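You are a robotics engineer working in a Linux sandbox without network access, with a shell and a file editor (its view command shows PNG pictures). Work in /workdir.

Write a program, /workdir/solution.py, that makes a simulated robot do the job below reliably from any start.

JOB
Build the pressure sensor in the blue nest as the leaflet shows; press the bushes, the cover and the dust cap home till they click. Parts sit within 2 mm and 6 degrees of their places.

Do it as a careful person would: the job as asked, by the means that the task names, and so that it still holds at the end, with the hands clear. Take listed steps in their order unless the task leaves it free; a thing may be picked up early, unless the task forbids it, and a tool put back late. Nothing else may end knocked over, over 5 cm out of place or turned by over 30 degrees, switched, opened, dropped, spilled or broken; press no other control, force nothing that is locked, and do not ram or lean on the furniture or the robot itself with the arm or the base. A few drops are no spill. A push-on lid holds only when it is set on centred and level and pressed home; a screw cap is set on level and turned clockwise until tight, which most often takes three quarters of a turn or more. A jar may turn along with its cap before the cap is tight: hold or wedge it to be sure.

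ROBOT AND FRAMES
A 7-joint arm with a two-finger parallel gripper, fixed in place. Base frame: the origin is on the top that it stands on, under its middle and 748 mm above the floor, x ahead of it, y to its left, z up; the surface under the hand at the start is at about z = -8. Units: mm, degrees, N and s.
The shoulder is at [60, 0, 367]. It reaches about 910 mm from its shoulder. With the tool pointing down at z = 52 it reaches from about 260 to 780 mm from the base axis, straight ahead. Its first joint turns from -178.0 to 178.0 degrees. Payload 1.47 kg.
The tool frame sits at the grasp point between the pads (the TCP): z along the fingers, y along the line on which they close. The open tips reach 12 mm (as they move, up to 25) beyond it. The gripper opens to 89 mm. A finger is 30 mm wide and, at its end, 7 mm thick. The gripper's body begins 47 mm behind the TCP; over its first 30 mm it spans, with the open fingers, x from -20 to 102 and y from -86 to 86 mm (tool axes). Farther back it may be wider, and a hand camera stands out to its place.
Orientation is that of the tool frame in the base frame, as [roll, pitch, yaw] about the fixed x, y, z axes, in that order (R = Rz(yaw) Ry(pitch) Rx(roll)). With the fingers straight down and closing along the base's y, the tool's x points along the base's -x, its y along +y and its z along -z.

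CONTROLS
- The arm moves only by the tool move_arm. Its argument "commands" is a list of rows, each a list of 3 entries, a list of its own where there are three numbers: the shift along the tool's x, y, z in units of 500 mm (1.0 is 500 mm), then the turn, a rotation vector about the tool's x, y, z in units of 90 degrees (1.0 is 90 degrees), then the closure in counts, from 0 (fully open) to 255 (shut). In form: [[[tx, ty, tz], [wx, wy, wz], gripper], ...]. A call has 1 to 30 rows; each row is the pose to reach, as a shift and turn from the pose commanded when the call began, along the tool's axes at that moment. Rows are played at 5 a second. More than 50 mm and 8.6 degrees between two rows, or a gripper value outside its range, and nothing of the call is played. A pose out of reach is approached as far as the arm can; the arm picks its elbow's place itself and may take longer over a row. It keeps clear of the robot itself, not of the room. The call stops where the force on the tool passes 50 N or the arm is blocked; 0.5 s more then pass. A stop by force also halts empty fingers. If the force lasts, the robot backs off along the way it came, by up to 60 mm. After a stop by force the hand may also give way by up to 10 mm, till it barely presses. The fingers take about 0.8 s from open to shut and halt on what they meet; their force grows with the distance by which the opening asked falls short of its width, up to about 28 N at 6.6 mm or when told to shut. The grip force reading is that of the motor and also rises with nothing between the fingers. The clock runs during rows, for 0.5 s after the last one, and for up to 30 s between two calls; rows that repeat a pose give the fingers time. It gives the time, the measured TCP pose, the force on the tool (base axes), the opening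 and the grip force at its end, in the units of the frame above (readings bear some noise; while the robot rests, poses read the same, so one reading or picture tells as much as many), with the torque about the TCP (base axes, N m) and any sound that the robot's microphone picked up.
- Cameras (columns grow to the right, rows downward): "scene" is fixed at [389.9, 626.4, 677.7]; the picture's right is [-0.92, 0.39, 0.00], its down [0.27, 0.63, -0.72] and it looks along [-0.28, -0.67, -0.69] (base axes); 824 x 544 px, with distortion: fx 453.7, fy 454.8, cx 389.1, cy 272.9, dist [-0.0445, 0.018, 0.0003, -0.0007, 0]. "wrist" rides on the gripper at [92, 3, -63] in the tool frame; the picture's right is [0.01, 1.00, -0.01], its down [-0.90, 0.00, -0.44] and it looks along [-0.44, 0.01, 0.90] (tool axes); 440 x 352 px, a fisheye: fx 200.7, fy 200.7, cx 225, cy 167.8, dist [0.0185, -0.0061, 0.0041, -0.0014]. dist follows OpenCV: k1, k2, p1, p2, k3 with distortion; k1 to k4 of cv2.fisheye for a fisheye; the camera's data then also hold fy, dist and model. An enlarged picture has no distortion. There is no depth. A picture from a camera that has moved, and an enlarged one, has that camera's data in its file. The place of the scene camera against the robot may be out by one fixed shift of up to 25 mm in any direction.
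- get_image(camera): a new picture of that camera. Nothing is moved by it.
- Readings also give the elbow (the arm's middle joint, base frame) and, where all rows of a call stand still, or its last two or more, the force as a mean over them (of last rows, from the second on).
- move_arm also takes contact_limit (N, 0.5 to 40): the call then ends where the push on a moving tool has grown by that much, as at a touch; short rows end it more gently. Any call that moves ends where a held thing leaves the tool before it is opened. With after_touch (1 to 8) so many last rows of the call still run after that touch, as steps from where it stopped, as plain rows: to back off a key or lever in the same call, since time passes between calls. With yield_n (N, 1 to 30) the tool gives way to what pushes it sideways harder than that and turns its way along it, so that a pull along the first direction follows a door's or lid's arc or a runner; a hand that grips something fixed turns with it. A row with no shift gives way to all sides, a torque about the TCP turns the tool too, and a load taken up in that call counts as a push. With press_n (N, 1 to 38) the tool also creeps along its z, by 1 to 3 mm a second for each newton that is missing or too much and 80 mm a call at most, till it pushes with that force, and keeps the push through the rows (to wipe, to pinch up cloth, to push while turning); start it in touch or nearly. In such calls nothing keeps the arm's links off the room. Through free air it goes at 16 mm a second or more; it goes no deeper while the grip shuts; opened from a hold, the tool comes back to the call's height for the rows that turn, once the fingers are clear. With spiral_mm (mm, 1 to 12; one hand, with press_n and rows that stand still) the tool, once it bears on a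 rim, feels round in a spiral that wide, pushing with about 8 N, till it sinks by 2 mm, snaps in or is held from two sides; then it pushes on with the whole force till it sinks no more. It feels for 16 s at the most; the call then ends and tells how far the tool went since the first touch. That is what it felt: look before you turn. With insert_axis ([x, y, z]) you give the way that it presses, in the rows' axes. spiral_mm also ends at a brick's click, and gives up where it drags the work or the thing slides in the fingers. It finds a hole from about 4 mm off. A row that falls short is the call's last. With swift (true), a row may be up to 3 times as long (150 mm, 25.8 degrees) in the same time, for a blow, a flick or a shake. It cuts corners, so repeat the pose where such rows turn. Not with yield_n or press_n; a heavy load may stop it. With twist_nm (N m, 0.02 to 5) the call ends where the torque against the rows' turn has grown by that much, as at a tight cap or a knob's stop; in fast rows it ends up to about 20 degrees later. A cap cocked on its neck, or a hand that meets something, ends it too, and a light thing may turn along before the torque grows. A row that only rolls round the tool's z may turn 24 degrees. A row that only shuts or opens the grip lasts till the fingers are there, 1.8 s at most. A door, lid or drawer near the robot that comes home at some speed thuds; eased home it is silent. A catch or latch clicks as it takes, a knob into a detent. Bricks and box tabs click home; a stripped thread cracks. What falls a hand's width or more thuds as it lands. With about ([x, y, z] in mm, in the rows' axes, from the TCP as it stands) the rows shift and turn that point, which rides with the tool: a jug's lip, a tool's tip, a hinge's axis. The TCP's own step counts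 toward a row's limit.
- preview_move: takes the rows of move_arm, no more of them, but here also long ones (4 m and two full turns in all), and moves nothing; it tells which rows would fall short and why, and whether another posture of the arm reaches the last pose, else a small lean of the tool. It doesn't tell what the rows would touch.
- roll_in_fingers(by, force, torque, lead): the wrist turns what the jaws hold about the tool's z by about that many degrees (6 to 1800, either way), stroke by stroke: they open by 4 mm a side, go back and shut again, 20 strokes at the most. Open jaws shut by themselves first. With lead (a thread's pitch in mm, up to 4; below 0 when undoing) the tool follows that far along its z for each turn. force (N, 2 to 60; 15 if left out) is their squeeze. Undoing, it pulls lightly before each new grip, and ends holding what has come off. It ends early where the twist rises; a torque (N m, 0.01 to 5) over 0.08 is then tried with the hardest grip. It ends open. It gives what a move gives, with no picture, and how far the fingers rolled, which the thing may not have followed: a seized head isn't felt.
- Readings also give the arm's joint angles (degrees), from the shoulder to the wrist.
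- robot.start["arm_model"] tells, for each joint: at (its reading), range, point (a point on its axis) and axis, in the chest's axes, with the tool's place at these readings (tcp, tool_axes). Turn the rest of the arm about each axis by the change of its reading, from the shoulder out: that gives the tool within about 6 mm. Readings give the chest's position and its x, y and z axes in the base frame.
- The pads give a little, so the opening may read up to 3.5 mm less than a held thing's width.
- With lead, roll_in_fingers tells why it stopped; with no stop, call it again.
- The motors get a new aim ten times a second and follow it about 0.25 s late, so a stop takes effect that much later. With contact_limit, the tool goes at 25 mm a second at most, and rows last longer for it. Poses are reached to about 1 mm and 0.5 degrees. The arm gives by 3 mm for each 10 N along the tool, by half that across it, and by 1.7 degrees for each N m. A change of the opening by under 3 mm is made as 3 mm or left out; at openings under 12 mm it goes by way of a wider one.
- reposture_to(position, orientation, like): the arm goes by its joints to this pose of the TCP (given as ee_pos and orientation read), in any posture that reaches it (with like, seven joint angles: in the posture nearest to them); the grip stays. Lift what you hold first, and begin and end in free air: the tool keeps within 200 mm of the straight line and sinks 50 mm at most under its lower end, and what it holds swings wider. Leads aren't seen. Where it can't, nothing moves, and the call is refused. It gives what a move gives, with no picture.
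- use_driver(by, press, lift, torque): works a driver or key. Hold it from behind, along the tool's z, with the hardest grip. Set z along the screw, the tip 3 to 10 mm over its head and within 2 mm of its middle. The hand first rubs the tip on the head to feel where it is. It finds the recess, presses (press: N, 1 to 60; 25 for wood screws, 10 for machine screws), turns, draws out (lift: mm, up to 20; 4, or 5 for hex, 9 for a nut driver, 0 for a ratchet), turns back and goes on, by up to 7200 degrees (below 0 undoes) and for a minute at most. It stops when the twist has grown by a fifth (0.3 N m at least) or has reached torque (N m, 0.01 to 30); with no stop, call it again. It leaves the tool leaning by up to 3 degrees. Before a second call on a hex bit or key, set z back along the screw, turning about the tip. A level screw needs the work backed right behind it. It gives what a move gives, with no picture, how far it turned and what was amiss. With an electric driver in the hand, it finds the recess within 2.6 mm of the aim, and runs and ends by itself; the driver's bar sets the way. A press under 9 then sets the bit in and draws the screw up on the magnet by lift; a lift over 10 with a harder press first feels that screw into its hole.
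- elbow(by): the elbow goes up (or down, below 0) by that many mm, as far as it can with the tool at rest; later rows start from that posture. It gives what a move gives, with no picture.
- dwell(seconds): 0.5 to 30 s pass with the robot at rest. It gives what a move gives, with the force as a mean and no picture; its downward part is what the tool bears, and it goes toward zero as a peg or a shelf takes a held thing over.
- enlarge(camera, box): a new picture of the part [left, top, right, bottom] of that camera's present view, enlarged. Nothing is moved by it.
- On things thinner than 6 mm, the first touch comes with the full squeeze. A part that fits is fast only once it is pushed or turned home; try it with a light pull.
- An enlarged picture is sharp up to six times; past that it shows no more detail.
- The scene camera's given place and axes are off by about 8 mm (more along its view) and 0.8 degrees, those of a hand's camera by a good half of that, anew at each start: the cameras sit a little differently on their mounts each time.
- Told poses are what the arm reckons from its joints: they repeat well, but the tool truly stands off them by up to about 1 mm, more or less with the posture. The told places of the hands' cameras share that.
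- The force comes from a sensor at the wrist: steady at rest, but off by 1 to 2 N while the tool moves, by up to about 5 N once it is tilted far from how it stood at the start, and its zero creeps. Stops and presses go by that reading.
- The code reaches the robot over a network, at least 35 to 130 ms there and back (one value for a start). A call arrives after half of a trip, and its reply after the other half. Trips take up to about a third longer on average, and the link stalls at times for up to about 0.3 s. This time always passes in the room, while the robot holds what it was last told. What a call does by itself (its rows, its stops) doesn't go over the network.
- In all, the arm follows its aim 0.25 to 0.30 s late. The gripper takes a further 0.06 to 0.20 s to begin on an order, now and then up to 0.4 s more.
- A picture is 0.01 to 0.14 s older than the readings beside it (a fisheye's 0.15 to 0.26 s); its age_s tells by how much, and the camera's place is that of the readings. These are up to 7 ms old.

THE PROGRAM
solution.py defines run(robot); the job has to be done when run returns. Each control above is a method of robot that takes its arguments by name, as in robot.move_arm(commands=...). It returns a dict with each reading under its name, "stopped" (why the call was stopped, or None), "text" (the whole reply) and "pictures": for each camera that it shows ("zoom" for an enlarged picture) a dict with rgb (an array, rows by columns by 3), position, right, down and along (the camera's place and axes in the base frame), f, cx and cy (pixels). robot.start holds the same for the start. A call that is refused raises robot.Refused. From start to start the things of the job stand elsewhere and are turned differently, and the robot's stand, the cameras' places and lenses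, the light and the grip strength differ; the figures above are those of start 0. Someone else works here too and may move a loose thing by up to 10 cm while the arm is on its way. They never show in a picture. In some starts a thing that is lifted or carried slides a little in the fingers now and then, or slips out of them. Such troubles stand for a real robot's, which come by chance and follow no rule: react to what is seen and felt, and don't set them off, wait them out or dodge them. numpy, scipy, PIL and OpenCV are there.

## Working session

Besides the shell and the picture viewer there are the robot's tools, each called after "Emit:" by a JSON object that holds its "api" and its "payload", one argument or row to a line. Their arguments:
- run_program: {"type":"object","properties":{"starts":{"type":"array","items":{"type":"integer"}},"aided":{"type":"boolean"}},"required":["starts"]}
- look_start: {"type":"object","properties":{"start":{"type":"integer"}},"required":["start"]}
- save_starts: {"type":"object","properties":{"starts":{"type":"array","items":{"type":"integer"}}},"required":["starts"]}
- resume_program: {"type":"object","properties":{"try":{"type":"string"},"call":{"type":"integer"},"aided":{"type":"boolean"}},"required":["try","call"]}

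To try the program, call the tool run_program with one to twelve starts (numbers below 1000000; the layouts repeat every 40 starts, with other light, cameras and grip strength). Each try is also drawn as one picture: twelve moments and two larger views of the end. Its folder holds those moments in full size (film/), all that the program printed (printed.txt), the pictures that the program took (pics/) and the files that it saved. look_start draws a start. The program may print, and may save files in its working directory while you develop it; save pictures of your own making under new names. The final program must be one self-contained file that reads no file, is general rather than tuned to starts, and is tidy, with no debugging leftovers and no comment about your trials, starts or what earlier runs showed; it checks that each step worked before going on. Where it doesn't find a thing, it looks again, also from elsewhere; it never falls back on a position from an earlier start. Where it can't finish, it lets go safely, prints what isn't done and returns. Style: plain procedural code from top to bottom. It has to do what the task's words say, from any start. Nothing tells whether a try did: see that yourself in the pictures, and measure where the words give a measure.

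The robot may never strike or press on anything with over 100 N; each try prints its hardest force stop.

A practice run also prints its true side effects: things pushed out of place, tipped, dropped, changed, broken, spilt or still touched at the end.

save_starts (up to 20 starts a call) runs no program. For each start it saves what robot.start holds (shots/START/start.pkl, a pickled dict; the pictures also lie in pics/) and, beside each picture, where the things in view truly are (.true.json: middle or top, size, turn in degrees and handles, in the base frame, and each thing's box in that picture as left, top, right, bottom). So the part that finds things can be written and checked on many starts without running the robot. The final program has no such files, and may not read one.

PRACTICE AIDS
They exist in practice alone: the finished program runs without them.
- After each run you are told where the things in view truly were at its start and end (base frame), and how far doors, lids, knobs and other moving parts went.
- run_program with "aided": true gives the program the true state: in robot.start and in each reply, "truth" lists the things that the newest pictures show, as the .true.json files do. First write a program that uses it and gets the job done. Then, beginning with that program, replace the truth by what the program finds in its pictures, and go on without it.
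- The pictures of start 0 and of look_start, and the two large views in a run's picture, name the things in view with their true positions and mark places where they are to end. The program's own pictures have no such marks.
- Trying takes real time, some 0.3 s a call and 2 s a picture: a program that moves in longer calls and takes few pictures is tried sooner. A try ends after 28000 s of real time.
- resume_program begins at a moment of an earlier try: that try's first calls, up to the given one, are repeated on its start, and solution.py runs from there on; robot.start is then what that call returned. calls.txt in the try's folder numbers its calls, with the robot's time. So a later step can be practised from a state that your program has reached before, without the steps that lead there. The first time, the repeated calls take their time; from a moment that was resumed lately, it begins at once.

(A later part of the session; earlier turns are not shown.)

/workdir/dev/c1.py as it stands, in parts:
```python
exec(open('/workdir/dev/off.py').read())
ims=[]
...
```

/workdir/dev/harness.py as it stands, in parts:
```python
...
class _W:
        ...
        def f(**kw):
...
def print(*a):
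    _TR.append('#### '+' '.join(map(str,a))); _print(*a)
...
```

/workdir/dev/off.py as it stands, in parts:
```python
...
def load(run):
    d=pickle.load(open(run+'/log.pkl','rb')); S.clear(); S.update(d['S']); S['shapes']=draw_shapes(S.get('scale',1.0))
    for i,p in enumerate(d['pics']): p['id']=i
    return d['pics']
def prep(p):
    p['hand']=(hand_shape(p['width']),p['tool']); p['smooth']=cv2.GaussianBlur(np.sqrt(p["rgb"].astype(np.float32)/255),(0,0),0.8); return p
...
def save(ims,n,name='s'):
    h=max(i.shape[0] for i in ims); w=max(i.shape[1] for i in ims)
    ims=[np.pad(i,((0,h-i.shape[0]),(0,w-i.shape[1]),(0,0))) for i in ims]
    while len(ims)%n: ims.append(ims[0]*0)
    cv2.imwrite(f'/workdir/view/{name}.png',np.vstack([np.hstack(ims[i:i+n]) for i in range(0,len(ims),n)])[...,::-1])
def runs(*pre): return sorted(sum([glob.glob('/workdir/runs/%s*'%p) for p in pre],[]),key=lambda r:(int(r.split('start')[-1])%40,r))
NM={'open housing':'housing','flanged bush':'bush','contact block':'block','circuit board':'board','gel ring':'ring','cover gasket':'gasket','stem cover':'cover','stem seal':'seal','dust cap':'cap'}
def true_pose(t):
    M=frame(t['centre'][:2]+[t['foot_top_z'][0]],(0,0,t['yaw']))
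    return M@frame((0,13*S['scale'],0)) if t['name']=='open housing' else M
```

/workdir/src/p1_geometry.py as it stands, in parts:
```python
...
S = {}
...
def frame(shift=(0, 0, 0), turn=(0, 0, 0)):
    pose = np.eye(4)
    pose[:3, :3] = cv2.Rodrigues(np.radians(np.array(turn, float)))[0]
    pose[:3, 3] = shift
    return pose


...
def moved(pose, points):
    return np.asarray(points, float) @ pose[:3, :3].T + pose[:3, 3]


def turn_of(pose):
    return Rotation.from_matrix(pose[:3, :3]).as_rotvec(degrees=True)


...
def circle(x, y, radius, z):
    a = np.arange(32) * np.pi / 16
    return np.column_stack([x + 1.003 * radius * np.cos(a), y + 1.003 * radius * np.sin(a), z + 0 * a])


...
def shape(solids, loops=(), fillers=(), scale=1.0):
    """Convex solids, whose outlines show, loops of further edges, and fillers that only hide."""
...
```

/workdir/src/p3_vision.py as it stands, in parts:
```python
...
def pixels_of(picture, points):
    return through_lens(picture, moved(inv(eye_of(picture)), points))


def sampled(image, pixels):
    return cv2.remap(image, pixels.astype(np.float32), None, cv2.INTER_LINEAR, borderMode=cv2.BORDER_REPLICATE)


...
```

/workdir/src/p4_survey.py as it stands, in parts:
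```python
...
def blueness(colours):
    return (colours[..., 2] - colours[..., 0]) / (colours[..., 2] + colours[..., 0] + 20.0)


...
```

Emit:
{"api": "run_program", "payload": {
  "starts": [40,41,42,44,45,46,47,48,49,50,51,52],
  "aided": true
}}

```text
start 40: the program ran to its end; ended at 62 s after 69 calls; force stops 0; side effects: none; picture: runs/014_start40/film.png
truly, at the start (base frame, mm): open housing middle [117.0, 282.0, 5.0], turned 3.0 degrees; contact block middle [437.0, 53.0, 2.0], turned 15.0 degrees; circuit board middle [377.0, 358.0, 0.0], turned 43.0 degrees; gel ring middle [576.0, 177.0, 12.0], turned 4.0 degrees; cover gasket middle [652.0, 261.0, 10.0], turned 3.0 degrees; stem seal middle [630.0, 181.0, 10.0], turned -179.0 degrees; stem cover middle [62.0, 382.0, 17.0], turned -80.0 degrees; flanged bush middle [615.0, 126.0, 1.0], turned -106.0 degrees; flanged bush middle [257.0, 72.0, 1.0], turned -156.0 degrees; dust cap middle [627.0, 59.0, 1.0], turned -141.0 degrees; leaflet middle [191.0, 583.0, 125.0], turned -11.0 degrees
truly, at the end (base frame, mm): open housing middle [117.0, 282.0, 5.0], turned 3.0 degrees; contact block middle [437.0, 53.0, 2.0], turned 15.0 degrees; circuit board middle [377.0, 358.0, 0.0], turned 43.0 degrees; gel ring middle [576.0, 177.0, 12.0], turned 4.0 degrees; cover gasket middle [652.0, 261.0, 10.0], turned 3.0 degrees; stem seal middle [630.0, 181.0, 10.0], turned -179.0 degrees; stem cover middle [62.0, 382.0, 17.0], turned -80.0 degrees; flanged bush middle [615.0, 126.0, 1.0], turned -106.0 degrees; flanged bush middle [257.0, 72.0, 1.0], turned -156.0 degrees; dust cap middle [627.0, 59.0, 1.0], turned -141.0 degrees
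nest True
[293.4525589 213.3821183   8.       ] -1.9987707724786619
True
CAL [ 0.38 -0.12  0.4   0.01  0.02 -0.29 -0.02 -0.01 -0.13  0.26 -0.  ] [  3.088   4.383 -12.887  -0.068  -0.279  -0.182  -3.38    5.649  -2.379  -0.03    0.076] [0.89, 0.88, 0.87, 0.86, 0.88]
TOUCH -0.75
cal True -8.041903243616257 -8.0
   REFUSED reposture_to it found no way there; nothing moved [-190.  196.  310.] [142. -20.  -0. 139.  -0.  72.  -0.]
   REFUSED reposture_to it found no way there; nothing moved [-231.  228.  296.] [142.  -1.  -0. 121.  -0.  79.  -0.]
   REFUSED reposture_to it found no way there; nothing moved [-254.  176.  296.] [155.  -4.  -0. 125.  -6.  78. -15.]
   REFUSED reposture_to it found no way there; nothing moved [-185.  261.  296.] [129.  -4.   0. 125.   6.  78.  15.]
real 71 cpu 2

start 41: the program ran to its end; ended at 66 s after 67 calls; force stops 0; side effects: none; picture: runs/014_start41/film.png
truly, at the start (base frame, mm): open housing middle [294.0, 65.0, 7.0], turned 129.0 degrees; contact block middle [393.0, -218.0, 4.0], turned 110.0 degrees; circuit board middle [643.0, -92.0, 2.0], turned -101.0 degrees; gel ring middle [596.0, -314.0, 14.0], turned -41.0 degrees; cover gasket middle [707.0, -306.0, 12.0], turned -36.0 degrees; stem seal middle [636.0, -349.0, 12.0], turned 136.0 degrees; stem cover middle [219.0, 225.0, 19.0], turned 176.0 degrees; flanged bush middle [598.0, 5.0, 3.0], turned 36.0 degrees; flanged bush middle [480.0, 25.0, 3.0], turned 39.0 degrees; dust cap middle [605.0, -386.0, 3.0], turned -75.0 degrees; leaflet middle [684.0, 108.0, 127.0], turned -50.0 degrees
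truly, at the end (base frame, mm): open housing middle [294.0, 65.0, 7.0], turned 129.0 degrees; contact block middle [393.0, -218.0, 4.0], turned 110.0 degrees; circuit board middle [643.0, -92.0, 2.0], turned -101.0 degrees; gel ring middle [596.0, -314.0, 14.0], turned -41.0 degrees; cover gasket middle [707.0, -306.0, 12.0], turned -36.0 degrees; stem seal middle [636.0, -349.0, 12.0], turned 136.0 degrees; stem cover middle [219.0, 225.0, 19.0], turned 176.0 degrees; flanged bush middle [598.0, 5.0, 3.0], turned 36.0 degrees; flanged bush middle [480.0, 25.0, 3.0], turned 39.0 degrees; dust cap middle [605.0, -386.0, 3.0], turned -75.0 degrees
nest True
[ 441.93584067 -101.70401254    8.        ] -48.138607516416776
True
CAL [ 0.21  0.08  0.55  0.07 -0.1   0.14  0.04  0.03 -0.25 -0.17 -0.  ] [-0.27   0.477 14.446  0.428 -0.347 -0.137 -8.397  1.965 -0.829 -0.055  0.064] [0.85, 0.86, 0.81, 0.87, 0.81]
TOUCH -0.4
cal True -5.999600435928699 -6.0
real 60 cpu 2

start 42: the program ran to its end; ended at 64 s after 68 calls; force stops 0; side effects: none; picture: runs/014_start42/film.png
truly, at the start (base frame, mm): open housing middle [253.0, 123.0, 7.0], turned 142.0 degrees; contact block middle [376.0, 357.0, 3.0], turned -164.0 degrees; circuit board middle [755.0, 319.0, 1.0], turned 167.0 degrees; gel ring middle [565.0, 207.0, 14.0], turned 2.0 degrees; cover gasket middle [644.0, 280.0, 11.0], turned -161.0 degrees; stem seal middle [616.0, 209.0, 11.0], turned 8.0 degrees; stem cover middle [162.0, 357.0, 18.0], turned 10.0 degrees; flanged bush middle [349.0, 76.0, 3.0], turned -177.0 degrees; flanged bush middle [634.0, 102.0, 3.0], turned 147.0 degrees; dust cap middle [386.0, 165.0, 2.0], turned 31.0 degrees; kitting board middle [561.0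, 251.0, 3.0], turned 2.0 degrees
truly, at the end (base frame, mm): open housing middle [253.0, 123.0, 7.0], turned 142.0 degrees; contact block middle [376.0, 357.0, 3.0], turned -164.0 degrees; circuit board middle [755.0, 319.0, 1.0], turned 167.0 degrees; gel ring middle [565.0, 207.0, 14.0], turned 2.0 degrees; cover gasket middle [644.0, 280.0, 11.0], turned -161.0 degrees; stem seal middle [616.0, 209.0, 11.0], turned 8.0 degrees; stem cover middle [162.0, 357.0, 18.0], turned 10.0 degrees; flanged bush middle [349.0, 76.0, 3.0], turned -177.0 degrees; flanged bush middle [634.0, 102.0, 3.0], turned 147.0 degrees; dust cap middle [386.0, 165.0, 2.0], turned 31.0 degrees
nest True
[292.47440853 243.64170009   8.        ] -1.3286386219714557
True
   REFUSED reposture_to it found no way there; nothing moved [266. 130. 122.] [  18.  -15.    2.  177.   97.   29. -148.]
CAL [ 0.7   0.16  0.1   0.05 -0.05 -0.5  -0.   -0.02 -0.18  0.41 -0.  ] [-1.394 -1.361 -1.938 -0.149 -0.5   -0.318 -1.418  7.558 -1.038  0.095  0.032] [0.79, 0.87, 0.82, 0.86, 0.86]
TOUCH -0.39
cal True -5.809455795217065 -6.0
   REFUSED reposture_to it found no way there; nothing moved [-198.  278.  308.] [133.   0.  -0. 118.  -0.  82.  -0.]
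   REFUSED reposture_to it found no way there; nothing moved [-232.  226.  308.] [146.  -2.  -0. 121.  -6.  80. -15.]
   REFUSED reposture_to it found no way there; nothing moved [-143.  306.  308.] [120.  -3.   0. 121.   6.  80.  15.]
real 72 cpu 2

start 44: the program ran to its end; ended at 63 s after 70 calls; force stops 0; side effects: none; picture: runs/014_start44/film.png
truly, at the start (base frame, mm): open housing middle [76.0, 306.0, 10.0], turned 87.0 degrees; contact block middle [155.0, 433.0, 7.0], turned 37.0 degrees; circuit board middle [482.0, 118.0, 5.0], turned -115.0 degrees; gel ring middle [562.0, 290.0, 17.0], turned -2.0 degrees; cover gasket middle [645.0, 359.0, 15.0], turned -8.0 degrees; stem seal middle [613.0, 288.0, 15.0], turned 175.0 degrees; stem cover middle [47.0, 430.0, 21.0], turned -107.0 degrees; flanged bush middle [134.0, 374.0, 6.0], turned -152.0 degrees; flanged bush middle [284.0, 418.0, 6.0], turned -70.0 degrees; dust cap middle [357.0, 361.0, 5.0], turned 18.0 degrees; leaflet middle [120.0, 594.0, 130.0], turned -3.0 degrees
truly, at the end (base frame, mm): open housing middle [76.0, 306.0, 10.0], turned 87.0 degrees; contact block middle [155.0, 433.0, 7.0], turned 37.0 degrees; circuit board middle [482.0, 118.0, 5.0], turned -115.0 degrees; gel ring middle [562.0, 290.0, 17.0], turned -2.0 degrees; cover gasket middle [645.0, 359.0, 15.0], turned -8.0 degrees; stem seal middle [613.0, 288.0, 15.0], turned 175.0 degrees; stem cover middle [47.0, 430.0, 21.0], turned -107.0 degrees; flanged bush middle [134.0, 374.0, 6.0], turned -152.0 degrees; flanged bush middle [284.0, 418.0, 6.0], turned -70.0 degrees; dust cap middle [357.0, 361.0, 5.0], turned 18.0 degrees
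nest True
[249.93809509 269.42066809   8.        ] 0.07273075634091364
True
CAL [ 0.17 -0.04  0.44  0.02  0.05 -0.21 -0.02  0.03 -0.06  0.2  -0.  ] [-2.954 -2.307 -1.397 -0.149 -0.379 -0.056  2.071  5.591  3.218 -0.15   0.027] [0.87, 0.85, 0.83, 0.86, 0.87]
TOUCH -1.65
cal True -2.752456467155021 -3.0
   REFUSED reposture_to it found no way there; nothing moved [-178.  218.  335.] [138. -21.  -0. 135.  -0.  76.  -0.]
   REFUSED reposture_to it found no way there; nothing moved [-219.  255.  319.] [138.  -0.  -0. 117.  -0.  83.  -0.]
   REFUSED reposture_to it found no way there; nothing moved [-150.  235.  335.] [129. -23.   0. 137.   4.  76.  20.]
   REFUSED reposture_to it found no way there; nothing moved [-248.  201.  319.] [151.  -3.  -0. 120.  -6.  82. -15.]
   REFUSED reposture_to it found no way there; nothing moved [-167.  288.  319.] [124.  -4.   0. 121.   6.  82.  15.]
real 59 cpu 2

start 45: the program ran to its end; ended at 70 s after 67 calls; force stops 0; side effects: none; picture: runs/014_start45/film.png
truly, at the start (base frame, mm): open housing middle [357.0, 8.0, 7.0], turned -169.0 degrees; contact block middle [446.0, -482.0, 3.0], turned 62.0 degrees; circuit board middle [319.0, -388.0, 2.0], turned -36.0 degrees; gel ring middle [502.0, -399.0, 13.0], turned -62.0 degrees; cover gasket middle [597.0, -432.0, 11.0], turned 129.0 degrees; stem seal middle [526.0, -443.0, 11.0], turned -81.0 degrees; stem cover middle [251.0, 87.0, 17.0], turned 127.0 degrees; flanged bush middle [769.0, -275.0, 3.0], turned -114.0 degrees; flanged bush middle [275.0, -283.0, 3.0], turned -158.0 degrees; dust cap middle [552.0, -384.0, 10.0], turned 144.0 degrees; kitting board middle [538.0, -378.0, 3.0], turned -62.0 degrees
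truly, at the end (base frame, mm): open housing middle [357.0, 8.0, 7.0], turned -169.0 degrees; contact block middle [446.0, -482.0, 3.0], turned 62.0 degrees; circuit board middle [319.0, -388.0, 2.0], turned -36.0 degrees; gel ring middle [502.0, -399.0, 13.0], turned -62.0 degrees; cover gasket middle [597.0, -432.0, 11.0], turned 129.0 degrees; stem seal middle [526.0, -443.0, 11.0], turned -81.0 degrees; stem cover middle [251.0, 87.0, 17.0], turned 127.0 degrees; flanged bush middle [769.0, -275.0, 3.0], turned -114.0 degrees; flanged bush middle [275.0, -283.0, 3.0], turned -158.0 degrees; dust cap middle [552.0, -384.0, 10.0], turned 144.0 degrees
nest True
[ 351.35792327 -160.38370832    8.        ] -50.52997621892068
True
   REFUSED reposture_to it found no way there; nothing moved [ 230. -168.  120.] [ -60.  -14.    2.  177.   95.   30. -149.]
CAL [ 0.2   0.46  0.72  0.14 -0.07  0.11  0.04 -0.01 -0.17 -0.12 -0.  ] [ 0.3    0.752 -5.416  0.426 -0.203  0.321  2.468  1.    -1.383 -0.374 -0.013] [0.82, 0.85, 0.83, 0.84, 0.83]
TOUCH -0.35
cal True -5.574225896696954 -6.0
real 64 cpu 2

start 46: the program ran to its end; ended at 60 s after 66 calls; force stops 0; side effects: none; picture: runs/014_start46/film.png
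truly, at the start (base frame, mm): open housing middle [182.0, 114.0, 4.0], turned 14.0 degrees; contact block middle [658.0, 106.0, 0.0], turned 107.0 degrees; circuit board middle [567.0, 77.0, -2.0], turned 91.0 degrees; gel ring middle [606.0, 301.0, 10.0], turned -19.0 degrees; cover gasket middle [712.0, 348.0, 8.0], turned 167.0 degrees; stem seal middle [655.0, 283.0, 8.0], turned 173.0 degrees; stem cover middle [85.0, 349.0, 15.0], turned -137.0 degrees; flanged bush middle [202.0, 270.0, -1.0], turned 69.0 degrees; flanged bush middle [768.0, 221.0, -1.0], turned 131.0 degrees; dust cap middle [568.0, 325.0, 7.0], turned 13.0 degrees; leaflet middle [319.0, 607.0, 123.0], turned 3.0 degrees
truly, at the end (base frame, mm): open housing middle [182.0, 114.0, 4.0], turned 14.0 degrees; contact block middle [658.0, 106.0, 0.0], turned 107.0 degrees; circuit board middle [567.0, 77.0, -2.0], turned 91.0 degrees; gel ring middle [606.0, 301.0, 10.0], turned -19.0 degrees; cover gasket middle [712.0, 348.0, 8.0], turned 167.0 degrees; stem seal middle [655.0, 283.0, 8.0], turned 173.0 degrees; stem cover middle [85.0, 349.0, 15.0], turned -137.0 degrees; flanged bush middle [202.0, 270.0, -1.0], turned 69.0 degrees; flanged bush middle [768.0, 221.0, -1.0], turned 131.0 degrees; dust cap middle [568.0, 325.0, 7.0], turned 13.0 degrees
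nest True
[358.12279241 234.30394107   8.        ] 3.508154958108195
True
CAL [-0.02 -0.13 -0.16 -0.05  0.1  -0.34  0.03  0.    0.01  0.34  0.  ] [-1.829  1.728 -3.064 -0.201  0.841 -0.337 -2.15  -1.804 -4.555  0.694  0.054] [0.91, 0.87, 0.85, 0.87, 0.87]
TOUCH -0.57
cal True -9.780814337120127 -10.0
real 64 cpu 2

start 47: the program ran to its end; ended at 59 s after 63 calls; force stops 0; side effects: none; picture: runs/014_start47/film.png
truly, at the start (base frame, mm): open housing middle [267.0, 420.0, 12.0], turned -98.0 degrees; contact block middle [409.0, 395.0, 9.0], turned -98.0 degrees; circuit board middle [693.0, 141.0, 7.0], turned 33.0 degrees; gel ring middle [597.0, 245.0, 19.0], turned -5.0 degrees; cover gasket middle [679.0, 314.0, 17.0], turned 13.0 degrees; stem seal middle [647.0, 240.0, 17.0], turned 155.0 degrees; stem cover middle [190.0, 244.0, 23.0], turned -100.0 degrees; flanged bush middle [607.0, 385.0, 8.0], turned 120.0 degrees; flanged bush middle [665.0, 18.0, 8.0], turned 26.0 degrees; dust cap middle [768.0, 436.0, 8.0], turned 7.0 degrees
truly, at the end (base frame, mm): open housing middle [267.0, 420.0, 12.0], turned -98.0 degrees; contact block middle [409.0, 395.0, 9.0], turned -98.0 degrees; circuit board middle [693.0, 141.0, 7.0], turned 33.0 degrees; gel ring middle [597.0, 245.0, 19.0], turned -5.0 degrees; cover gasket middle [679.0, 314.0, 17.0], turned 13.0 degrees; stem seal middle [647.0, 240.0, 17.0], turned 155.0 degrees; stem cover middle [190.0, 244.0, 23.0], turned -100.0 degrees; flanged bush middle [607.0, 385.0, 8.0], turned 120.0 degrees; flanged bush middle [665.0, 18.0, 8.0], turned 26.0 degrees; dust cap middle [768.0, 436.0, 8.0], turned 7.0 degrees
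nest True
[354.38010511 258.48899941   8.        ] -2.630952493025474
True
CAL [ 0.05  0.08  0.29  0.04 -0.02  0.04  0.    0.02 -0.06 -0.04 -0.  ] [ 2.191 -3.753 -3.807 -0.394  0.297 -0.524  0.973 -4.295  4.269  0.593  0.008] [0.89, 0.87, 0.87, 0.9, 0.9]
TOUCH -0.2
cal True -0.02277021193756923 0.0
real 67 cpu 2

start 48: the program ran to its end; ended at 62 s after 68 calls; force stops 0; side effects: none; picture: runs/014_start48/film.png
truly, at the start (base frame, mm): open housing middle [392.0, -20.0, 7.0], turned -57.0 degrees; contact block middle [809.0, -248.0, 3.0], turned -37.0 degrees; circuit board middle [547.0, -21.0, 1.0], turned 126.0 degrees; gel ring middle [593.0, -356.0, 14.0], turned -64.0 degrees; cover gasket middle [697.0, -394.0, 11.0], turned -68.0 degrees; stem seal middle [616.0, -404.0, 11.0], turned 109.0 degrees; stem cover middle [249.0, 116.0, 18.0], turned -134.0 degrees; flanged bush middle [403.0, -260.0, 2.0], turned -83.0 degrees; flanged bush middle [659.0, -161.0, 2.0], turned -25.0 degrees; dust cap middle [333.0, -328.0, 2.0], turned 28.0 degrees; kitting board middle [632.0, -335.0, 3.0], turned -64.0 degrees; leaflet middle [759.0, 99.0, 126.0], turned -48.0 degrees
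truly, at the end (base frame, mm): open housing middle [392.0, -20.0, 7.0], turned -57.0 degrees; contact block middle [809.0, -248.0, 3.0], turned -37.0 degrees; circuit board middle [547.0, -21.0, 1.0], turned 126.0 degrees; gel ring middle [593.0, -356.0, 14.0], turned -64.0 degrees; cover gasket middle [697.0, -394.0, 11.0], turned -68.0 degrees; stem seal middle [616.0, -404.0, 11.0], turned 109.0 degrees; stem cover middle [249.0, 116.0, 18.0], turned -134.0 degrees; flanged bush middle [403.0, -260.0, 2.0], turned -83.0 degrees; flanged bush middle [659.0, -161.0, 2.0], turned -25.0 degrees; dust cap middle [333.0, -328.0, 2.0], turned 28.0 degrees
nest True
[ 464.48174694 -146.23417264    8.        ] -48.24217909560481
True
   REFUSED reposture_to it found no way there; nothing moved [ 332. -101.   96.] [-24.  52.   2. 176.  -1. -93.  -3.]
CAL [ 0.07  0.03  0.45  0.04  0.02 -0.09  0.03 -0.01 -0.15  0.09 -0.  ] [-1.424  0.964 -4.463  0.212 -0.004 -0.129  2.174  1.4   -1.02   0.079  0.067] [0.79, 0.88, 0.87, 0.85, 0.87]
TOUCH -0.51
cal True -6.335771992357201 -7.0
real 59 cpu 2

start 49: the program ran to its end; ended at 68 s after 75 calls; force stops 0; side effects: none; picture: runs/014_start49/film.png
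truly, at the start (base frame, mm): open housing middle [232.0, 213.0, 3.0], turned 2.0 degrees; contact block middle [349.0, 108.0, 0.0], turned 121.0 degrees; circuit board middle [432.0, 40.0, -2.0], turned 75.0 degrees; gel ring middle [534.0, -252.0, 9.0], turned -33.0 degrees; cover gasket middle [633.0, -239.0, 7.0], turned -41.0 degrees; stem seal middle [573.0, -277.0, 7.0], turned -46.0 degrees; stem cover middle [38.0, 287.0, 13.0], turned -142.0 degrees; flanged bush middle [404.0, -67.0, 0.0], turned -146.0 degrees; flanged bush middle [301.0, -249.0, 0.0], turned 162.0 degrees; dust cap middle [610.0, -44.0, -1.0], turned 40.0 degrees; leaflet middle [605.0, 236.0, 124.0], turned -40.0 degrees; kitting board middle [554.0, -219.0, 0.0], turned -33.0 degrees
truly, at the end (base frame, mm): open housing middle [232.0, 213.0, 3.0], turned 2.0 degrees; contact block middle [349.0, 108.0, 0.0], turned 121.0 degrees; circuit board middle [432.0, 40.0, -2.0], turned 75.0 degrees; gel ring middle [534.0, -252.0, 9.0], turned -33.0 degrees; cover gasket middle [633.0, -239.0, 7.0], turned -41.0 degrees; stem seal middle [573.0, -277.0, 7.0], turned -46.0 degrees; stem cover middle [38.0, 287.0, 13.0], turned -142.0 degrees; flanged bush middle [404.0, -67.0, 0.0], turned -146.0 degrees; flanged bush middle [301.0, -249.0, 0.0], turned 162.0 degrees; dust cap middle [610.0, -44.0, -1.0], turned 40.0 degrees
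nest True
[320.11265719  -5.04251626   8.        ] -41.907120704069904
   REFUSED reposture_to it found no way there; nothing moved [313.  -7. 309.] [ -55.  -51.    1.  174.   59.   84. -125.]
True
CAL [ 0.25  0.33  0.35  0.09 -0.04 -0.07 -0.01  0.02 -0.14  0.05 -0.  ] [-0.231  2.168 -8.622  0.207 -0.216  0.002 -1.315 -0.916 -4.276 -0.09  -0.076] [0.88, 0.88, 0.9, 0.88, 0.87]
TOUCH -0.85
cal True -8.213083751001225 -8.0
   REFUSED reposture_to it found no way there; nothing moved [ 278. -156.  320.] [-35. -41.  -0. 153.  -0.  68.   1.]
   REFUSED reposture_to it found no way there; nothing moved [ 234. -123.  316.] [-35. -69.  -0. 168.  -0.  71.   1.]
   REFUSED reposture_to it found no way there; nothing moved [-150.  246.  313.] [130. -19.   0. 137.   0.  72.   1.]
   REFUSED reposture_to it found no way there; nothing moved [-184.  286.  298.] [130.   0.   0. 120.   0.  80.   0.]
   REFUSED reposture_to it found no way there; nothing moved [-121.  261.  313.] [122. -21.   0. 139.   4.  72.  21.]
   REFUSED reposture_to it found no way there; nothing moved [-217.  236.  298.] [143.  -3.  -0. 123.  -6.  79. -15.]
   REFUSED reposture_to it found no way there; nothing moved [-130.  313.  298.] [117.  -2.   0. 123.   6.  79.  15.]
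   REFUSED reposture_to it found no way there; nothing moved [-89. 260. 313.] [114. -27.   0. 144.   8.  70.  42.]
real 79 cpu 2

start 50: the program ran to its end; ended at 68 s after 66 calls; force stops 0; side effects: none; picture: runs/014_start50/film.png
truly, at the start (base frame, mm): open housing middle [250.0, 152.0, 9.0], turned 47.0 degrees; contact block middle [406.0, -223.0, 6.0], turned -27.0 degrees; circuit board middle [469.0, 120.0, 4.0], turned -141.0 degrees; gel ring middle [593.0, -147.0, 16.0], turned -59.0 degrees; cover gasket middle [704.0, -175.0, 14.0], turned -43.0 degrees; stem seal middle [620.0, -191.0, 14.0], turned -75.0 degrees; stem cover middle [286.0, 340.0, 20.0], turned 115.0 degrees; flanged bush middle [375.0, 144.0, 5.0], turned -82.0 degrees; flanged bush middle [461.0, -250.0, 5.0], turned -86.0 degrees; dust cap middle [535.0, -75.0, 13.0], turned -35.0 degrees; kitting board middle [629.0, -122.0, 5.0], turned -59.0 degrees; leaflet middle [671.0, 239.0, 129.0], turned -42.0 degrees
truly, at the end (base frame, mm): open housing middle [250.0, 152.0, 9.0], turned 47.0 degrees; contact block middle [406.0, -223.0, 6.0], turned -27.0 degrees; circuit board middle [469.0, 120.0, 4.0], turned -141.0 degrees; gel ring middle [593.0, -147.0, 16.0], turned -59.0 degrees; cover gasket middle [704.0, -175.0, 14.0], turned -43.0 degrees; stem seal middle [620.0, -191.0, 14.0], turned -75.0 degrees; stem cover middle [286.0, 340.0, 20.0], turned 115.0 degrees; flanged bush middle [375.0, 144.0, 5.0], turned -82.0 degrees; flanged bush middle [461.0, -250.0, 5.0], turned -86.0 degrees; dust cap middle [535.0, -75.0, 13.0], turned -35.0 degrees
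nest True
[396.62897181 -17.39825781   8.        ] -46.95905500652437
True
   REFUSED reposture_to it found no way there; nothing moved [292. -73. 121.] [ -32.  -14.    2.  177.   97.   29. -149.]
CAL [ 0.15 -0.13  0.7   0.04 -0.03  0.02  0.06  0.   -0.22 -0.03 -0.  ] [-3.095  0.692 -2.341 -0.031 -0.136 -0.057 -3.1    2.307  0.677 -0.012  0.041] [0.78, 0.87, 0.86, 0.86, 0.87]
TOUCH -0.11
cal True -3.9182545606960613 -4.0
real 79 cpu 2

start 51: the program ran to its end; ended at 61 s after 66 calls; force stops 0; side effects: none; picture: runs/014_start51/film.png
truly, at the start (base frame, mm): open housing middle [659.0, 149.0, 10.0], turned 147.0 degrees; contact block middle [322.0, 136.0, 7.0], turned -119.0 degrees; circuit board middle [326.0, 48.0, 5.0], turned -22.0 degrees; gel ring middle [316.0, -69.0, 17.0], turned -147.0 degrees; cover gasket middle [291.0, -178.0, 15.0], turned 32.0 degrees; stem seal middle [272.0, -98.0, 15.0], turned -157.0 degrees; stem cover middle [715.0, 418.0, 21.0], turned -134.0 degrees; flanged bush middle [399.0, -76.0, 15.0], turned 164.0 degrees; flanged bush middle [576.0, 26.0, 6.0], turned -83.0 degrees; dust cap middle [477.0, -9.0, 6.0], turned -117.0 degrees
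truly, at the end (base frame, mm): open housing middle [659.0, 149.0, 10.0], turned 147.0 degrees; contact block middle [322.0, 136.0, 7.0], turned -119.0 degrees; circuit board middle [326.0, 48.0, 5.0], turned -22.0 degrees; gel ring middle [316.0, -69.0, 17.0], turned -147.0 degrees; cover gasket middle [291.0, -178.0, 15.0], turned 32.0 degrees; stem seal middle [272.0, -98.0, 15.0], turned -157.0 degrees; stem cover middle [715.0, 418.0, 21.0], turned -134.0 degrees; flanged bush middle [399.0, -76.0, 15.0], turned 164.0 degrees; flanged bush middle [576.0, 26.0, 6.0], turned -83.0 degrees; dust cap middle [477.0, -9.0, 6.0], turned -117.0 degrees
nest True
[456.57049417 149.64795198   8.        ] -136.64280468654337
True
CAL [-0.02  0.19  0.26  0.05  0.18 -0.45 -0.03 -0.01 -0.2   0.47 -0.  ] [ 0.406  0.169 -2.56   0.491  0.14  -0.64  -4.284  1.753  2.344  0.536  0.047] [0.83, 0.88, 0.91, 0.94, 0.87]
TOUCH -0.47
cal True -2.6968077059694657 -3.0
real 73 cpu 2

start 52: the program ran to its end; ended at 64 s after 65 calls; force stops 0; side effects: none; picture: runs/014_start52/film.png
truly, at the start (base frame, mm): open housing middle [237.0, 386.0, 5.0], turned -156.0 degrees; contact block middle [406.0, 31.0, 2.0], turned 53.0 degrees; circuit board middle [477.0, 416.0, 0.0], turned -22.0 degrees; gel ring middle [597.0, 260.0, 11.0], turned -2.0 degrees; cover gasket middle [673.0, 330.0, 10.0], turned -18.0 degrees; stem seal middle [646.0, 258.0, 10.0], turned -164.0 degrees; stem cover middle [0.0, 388.0, 15.0], turned -168.0 degrees; flanged bush middle [172.0, 177.0, 1.0], turned 90.0 degrees; flanged bush middle [331.0, 104.0, 1.0], turned -169.0 degrees; dust cap middle [769.0, 315.0, 1.0], turned 88.0 degrees; leaflet middle [320.0, 583.0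, 125.0], turned 7.0 degrees
truly, at the end (base frame, mm): open housing middle [237.0, 386.0, 5.0], turned -156.0 degrees; contact block middle [406.0, 31.0, 2.0], turned 53.0 degrees; circuit board middle [477.0, 416.0, 0.0], turned -22.0 degrees; gel ring middle [597.0, 260.0, 11.0], turned -2.0 degrees; cover gasket middle [673.0, 330.0, 10.0], turned -18.0 degrees; stem seal middle [646.0, 258.0, 10.0], turned -164.0 degrees; stem cover middle [0.0, 388.0, 15.0], turned -168.0 degrees; flanged bush middle [172.0, 177.0, 1.0], turned 90.0 degrees; flanged bush middle [331.0, 104.0, 1.0], turned -169.0 degrees; dust cap middle [769.0, 315.0, 1.0], turned 88.0 degrees
nest True
[304.49645602 272.89589908   8.        ] 2.016071489377238
True
CAL [-0.18  0.37  0.42  0.13 -0.19  0.65 -0.05  0.07 -0.13 -0.66 -0.  ] [ 1.513  1.803  5.283  0.08   0.207  0.936 -1.934 -6.18  -3.123 -0.681 -0.017] [0.88, 0.85, 0.86, 0.88, 0.84]
TOUCH -0.21
cal True -7.123647281058517 -7.0
real 71 cpu 1
```

```bash
cd /workdir && cat > /tmp/a.py <<'E'
exec(open('dev/off.py').read())
ims=[]
for r in runs('013','014'):
    P=load(r); L=S['at']['leaflet']
    p=[p for p in P if p['tag']=='run'][1]
    # rectify the face
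    u=np.linspace(-215,215,430); v=np.linspace(1.03,-0.03,310)
    U,V=np.meshgrid(u,v); X=np.stack([U,-97+132*V,267*V],-1)
    im=sampled(p['rgb'],pixels_of(p,moved(L,X))).copy()
    cv2.putText(im,r[-2:],(3,13),0,.5,(255,0,0),1); ims.append(im)
save(ims,4)
E
python3 /tmp/a.py
```

```text
(no output)
```

View /workdir/view/s.png

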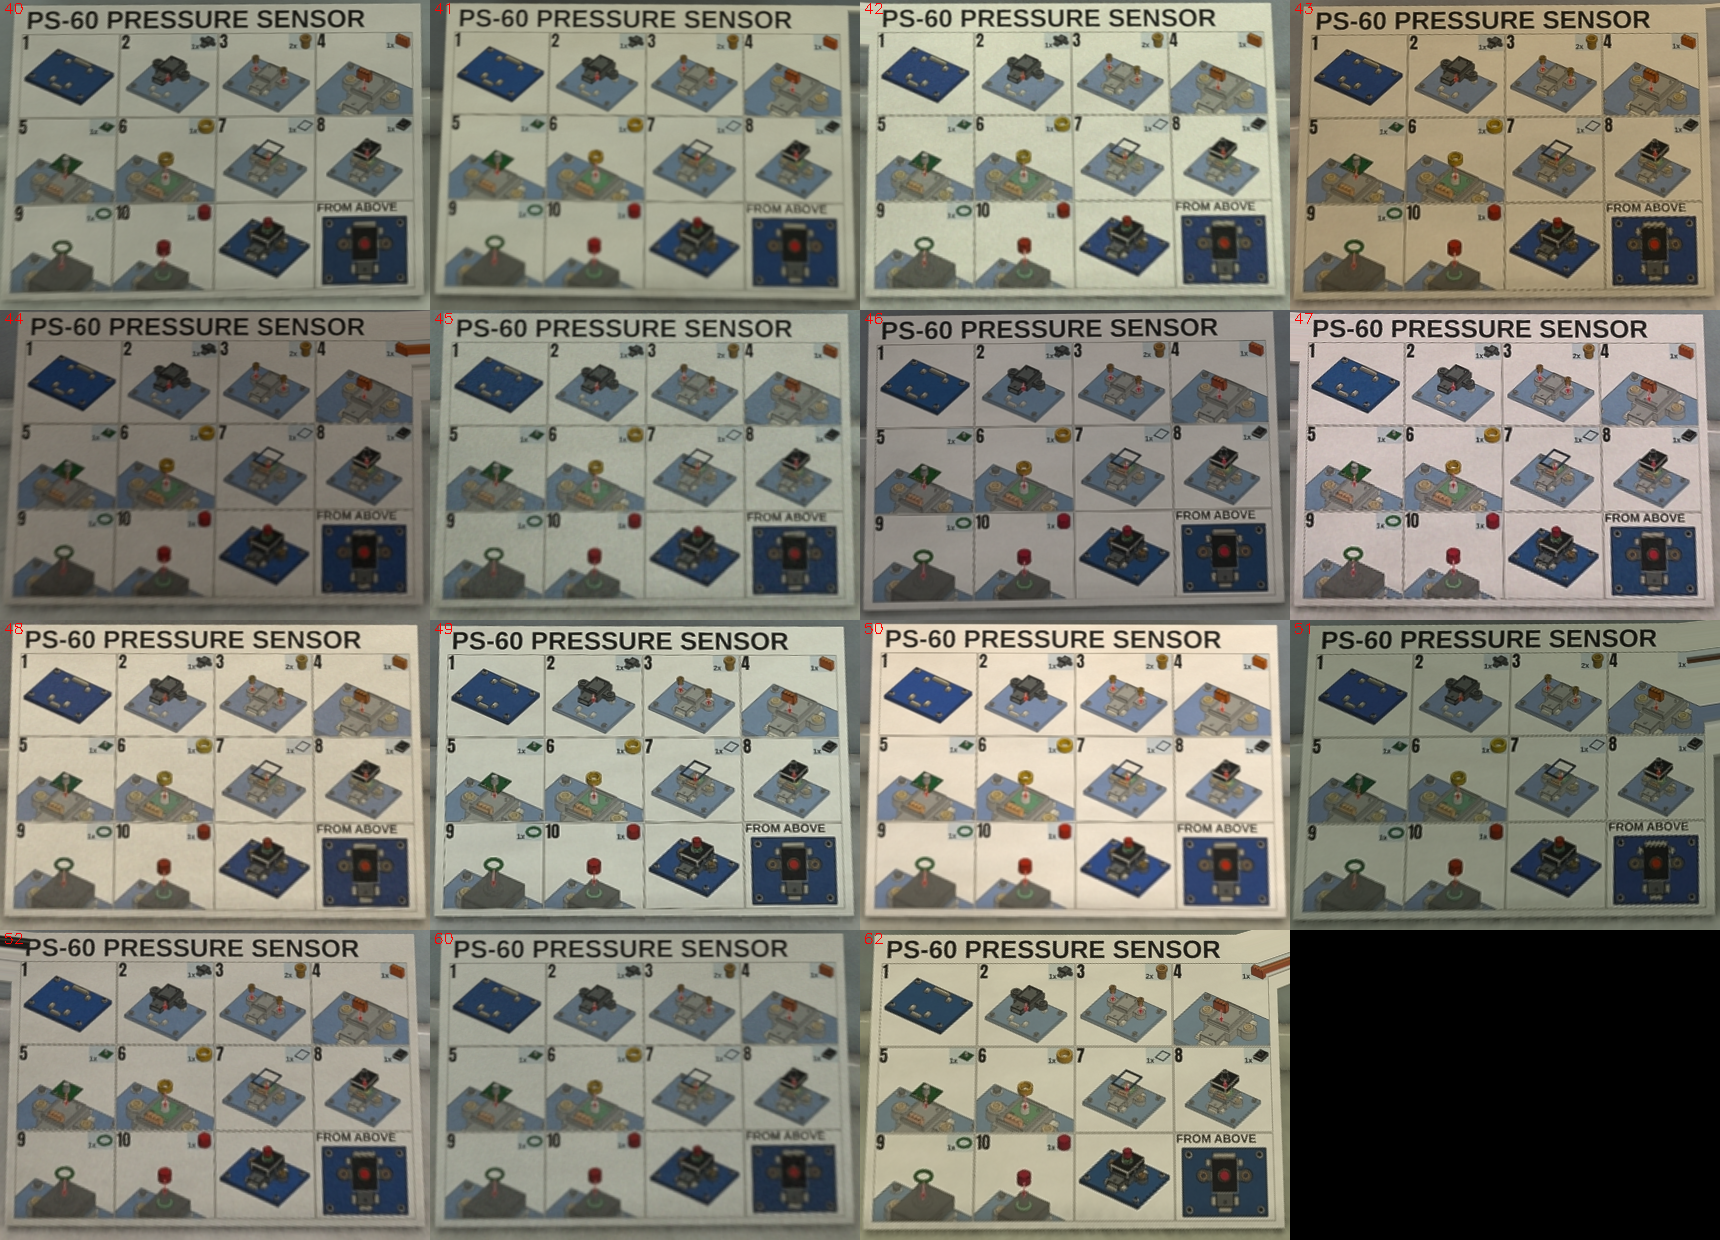

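```bash
cd /workdir && cat > /tmp/a.py <<'E'
exec(open('dev/off.py').read())
def leaflet_in(picture, nest):
    rim = circle(0, 0, 1, 0)[::2, :2]
    plates = np.array([(-147, 231), (49, 52), (150, 52)])[:, None]
    inner, outer = ((plates + rim * size).reshape(-1, 2) for size in ((33, 20), (50, 40)))
    def on_face(points):
        return np.column_stack([points[:, 0], 0.443 * points[:, 1] - 97, 0.896 * points[:, 1]])
    poses = np.array([nest @ frame((x, y, -12), (0, 0, yaw)) for x in range(-240, 241, 8) for y in range(240, 501, 8) for yaw in range(-24, 25, 3)])
    colours = picture["rgb"].astype(np.float32)
    blue = blueness(colours)
    blue = cv2.GaussianBlur(np.clip(blue - np.median(blue), 0.1, 0.3), (0, 0), 1.5)
    means = [sampled(blue, pixels_of(picture, on_face(probes) @ poses[:, :3, :3].transpose(0, 2, 1) + poses[:, None, :3, 3]).reshape(61,-1,2)).reshape(len(poses),3,-1).mean(2) for probes in (inner, outer)]
    sc = means[0]-means[1]; score=sc.mean(1)+sc.min(1)
    return score.max(), poses[score.argmax()]
for r in runs('013','014'):
    P=load(r); L=S['at']['leaflet']
    p=[p for p in P if p['tag']=='run'][0]; S['mount']=np.eye(4)
    t=time.time(); s,M=leaflet_in(p,p['at']['nest']); D=inv(L)@M
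    print(r[-2:],round(s,3),D[:3,3],turn_of(D),round(time.time()-t,2))
ims=[]
for r in runs('013','014')[:4]:
    P=load(r)
    for p in [p for p in P if p['tag']=='run'][2:]: ims.append(cv2.resize(p['rgb'],(330,330),interpolation=cv2.INTER_AREA))
print(p['rgb'].shape,p['f'])
save(ims,6)
E
python3 /tmp/a.py
```

```text
40 0.146 [2.9  2.67 4.  ] [ 0.  0. -3.] 0.75
41 0.146 [ 2.65 -0.14  2.  ] [ 0.    0.   -1.14] 0.62
42 0.166 [3.24 3.51 2.  ] [ 0.    0.   -1.33] 0.61
43 0.162 [-1.33  5.33  3.  ] [ 0.    0.   -2.75] 0.62
44 0.162 [ 1.35  3.33 -1.  ] [0.   0.   0.07] 0.59
45 0.155 [3.16 3.07 2.  ] [ 0.    0.   -0.53] 0.59
46 0.181 [-7.77  1.54  6.  ] [0.   0.   0.51] 0.61
47 0.192 [-4.25  4.88 -4.  ] [ 0.    0.   -2.63] 0.69
48 0.167 [2.8  0.97 3.  ] [ 0.    0.   -0.24] 0.62
49 0.164 [-3.08 -1.57  4.  ] [0.   0.   1.09] 0.67
50 0.182 [8.83 7.74 0.  ] [ 0.    0.   -1.96] 0.75
51 0.176 [ 6.02  4.45 -1.  ] [ 0.    0.   -3.64] 0.69
52 0.181 [-1.47 10.8   3.  ] [ 0.    0.   -1.98] 0.65
60 0.163 [ 4.36  5.43 -2.  ] [ 0.    0.   -1.54] 0.65
62 0.156 [ 8.46 -7.8   5.  ] [ 0.    0.   -2.75] 0.63
(440, 440, 3) 344.1
```

View /workdir/view/s.png

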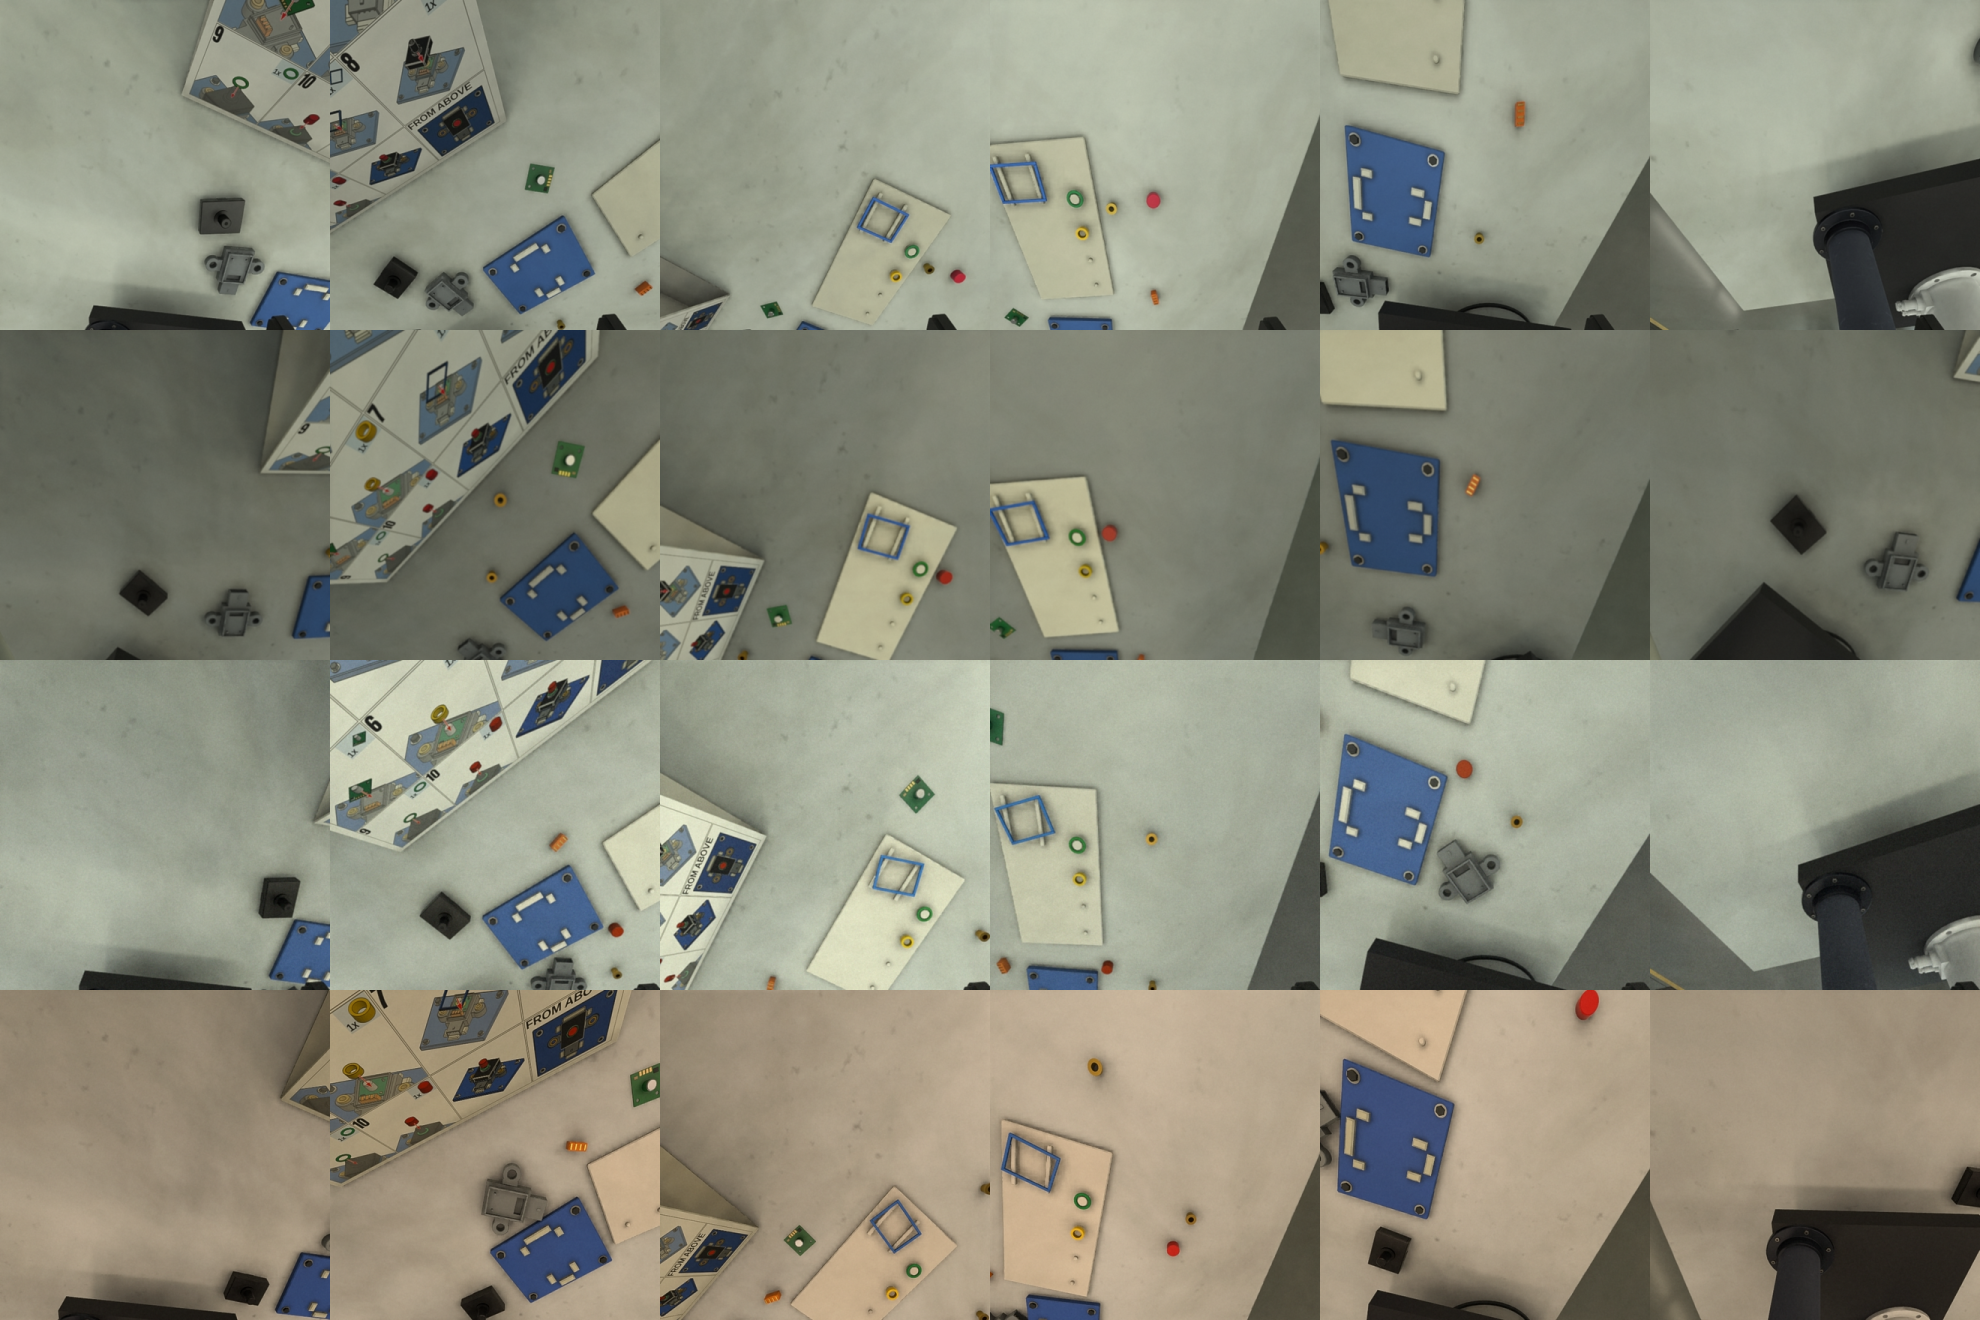

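```bash
cd /workdir && cat > /tmp/a.py <<'E'
exec(open('dev/off.py').read())
import collections
C=collections.defaultdict(list); ims=collections.defaultdict(list)
for r in runs('013','014'):
    P=load(r); seen=set()
    for p in P:
        if p['tag']=='run': tile=p; continue
        if p['tag'] not in NM: continue
        k=NM[p['tag']]; t=min([t for t in p['truth'] if t['name']==p['tag']],key=lambda t:norm(t['centre']-p['point']),default=None)
        if t is None: continue
        M=true_pose(t); prep(p); f=S['shapes'][k]
        mask=np.zeros(p['rgb'].shape[:2],np.uint8)
        for b in f['solids']: cv2.fillConvexPoly(mask,cv2.convexHull(pixels_of(p,moved(M,b)).astype(np.int32)),1)
        c=np.log(p['rgb'].astype(float)+8); w=np.log(np.median(tile['rgb'].reshape(-1,3),0)+8.)
        c=(c-w)[mask>0]; a=c[:,0]-c[:,1]; b=(c[:,0]+c[:,1])/2-c[:,2]; s=np.hypot(a,b); top=s>=np.percentile(s,50)
        C[k].append((np.degrees(np.arctan2(np.median(b[top]),np.median(a[top]))),np.median(s[top]),np.median(c.mean(1)[top]),np.median(s)))
        if k not in seen: seen.add(k); ims[k].append(cv2.resize(p['rgb'],(125,125),interpolation=cv2.INTER_AREA))
for k,v in C.items(): v=np.array(v); v[:,0]=(v[:,0]+60)%360-60; print(k,len(v),'hue,sat,lum,medsat',*np.percentile(v,[0,5,50,95,100],axis=0).T)
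save(sum([v+[v[0]*0]*(15-len(v)) for v in ims.values()],[]),15)
print(p['rgb'].shape)
E
python3 /tmp/a.py
```

```text
housing 23 hue,sat,lum,medsat [199.09 236.19 255.25 268.52 285.65] [0.03 0.03 0.06 0.09 0.1 ] [-0.75 -0.65 -0.47 -0.27 -0.23] [0.02 0.02 0.05 0.08 0.09]
cover 25 hue,sat,lum,medsat [-58.6  -49.24  62.96 181.78 285.16] [0.03 0.04 0.07 0.09 0.1 ] [-1.58 -1.5  -1.17 -0.68 -0.54] [0.03 0.03 0.05 0.08 0.08]
board 22 hue,sat,lum,medsat [156.2  157.26 170.92 178.7  179.35] [0.43 0.43 0.54 0.86 0.96] [-1.25 -1.11 -0.82 -0.63 -0.42] [0.38 0.39 0.48 0.76 0.85]
ring 30 hue,sat,lum,medsat [78.91 79.52 83.31 86.11 86.79] [1.04 1.1  1.47 2.47 2.6 ] [-0.81 -0.77 -0.43 -0.17 -0.03] [0.75 0.81 1.11 1.7  1.78]
gasket 24 hue,sat,lum,medsat [229.4  230.5  234.61 239.26 239.52] [0.84 0.86 1.04 1.2  1.22] [-0.77 -0.71 -0.48 -0.35 -0.3 ] [0.8  0.82 1.   1.14 1.17]
seal 29 hue,sat,lum,medsat [158.06 159.15 171.1  178.73 178.99] [0.76 0.79 0.92 1.14 1.15] [-1.11 -1.06 -0.82 -0.6  -0.54] [0.15 0.2  0.56 0.75 0.77]
block 20 hue,sat,lum,medsat [55.94 56.29 63.15 75.68 76.11] [0.91 1.02 1.39 2.34 2.48] [-1.04 -0.99 -0.71 -0.33 -0.23] [0.72 0.84 1.2  1.81 2.24]
bush 40 hue,sat,lum,medsat [68.34 70.87 77.03 82.26 82.54] [0.55 0.84 1.14 1.44 1.47] [-1.23 -1.02 -0.46 -0.11 -0.04] [0.52 0.78 1.01 1.32 1.34]
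cap 18 hue,sat,lum,medsat [12.32 12.73 30.75 48.41 53.73] [0.89 1.03 1.25 1.84 1.85] [-1.37 -1.06 -0.71 -0.45 -0.45] [0.87 1.01 1.22 1.77 1.78]
(440, 440, 3)
```

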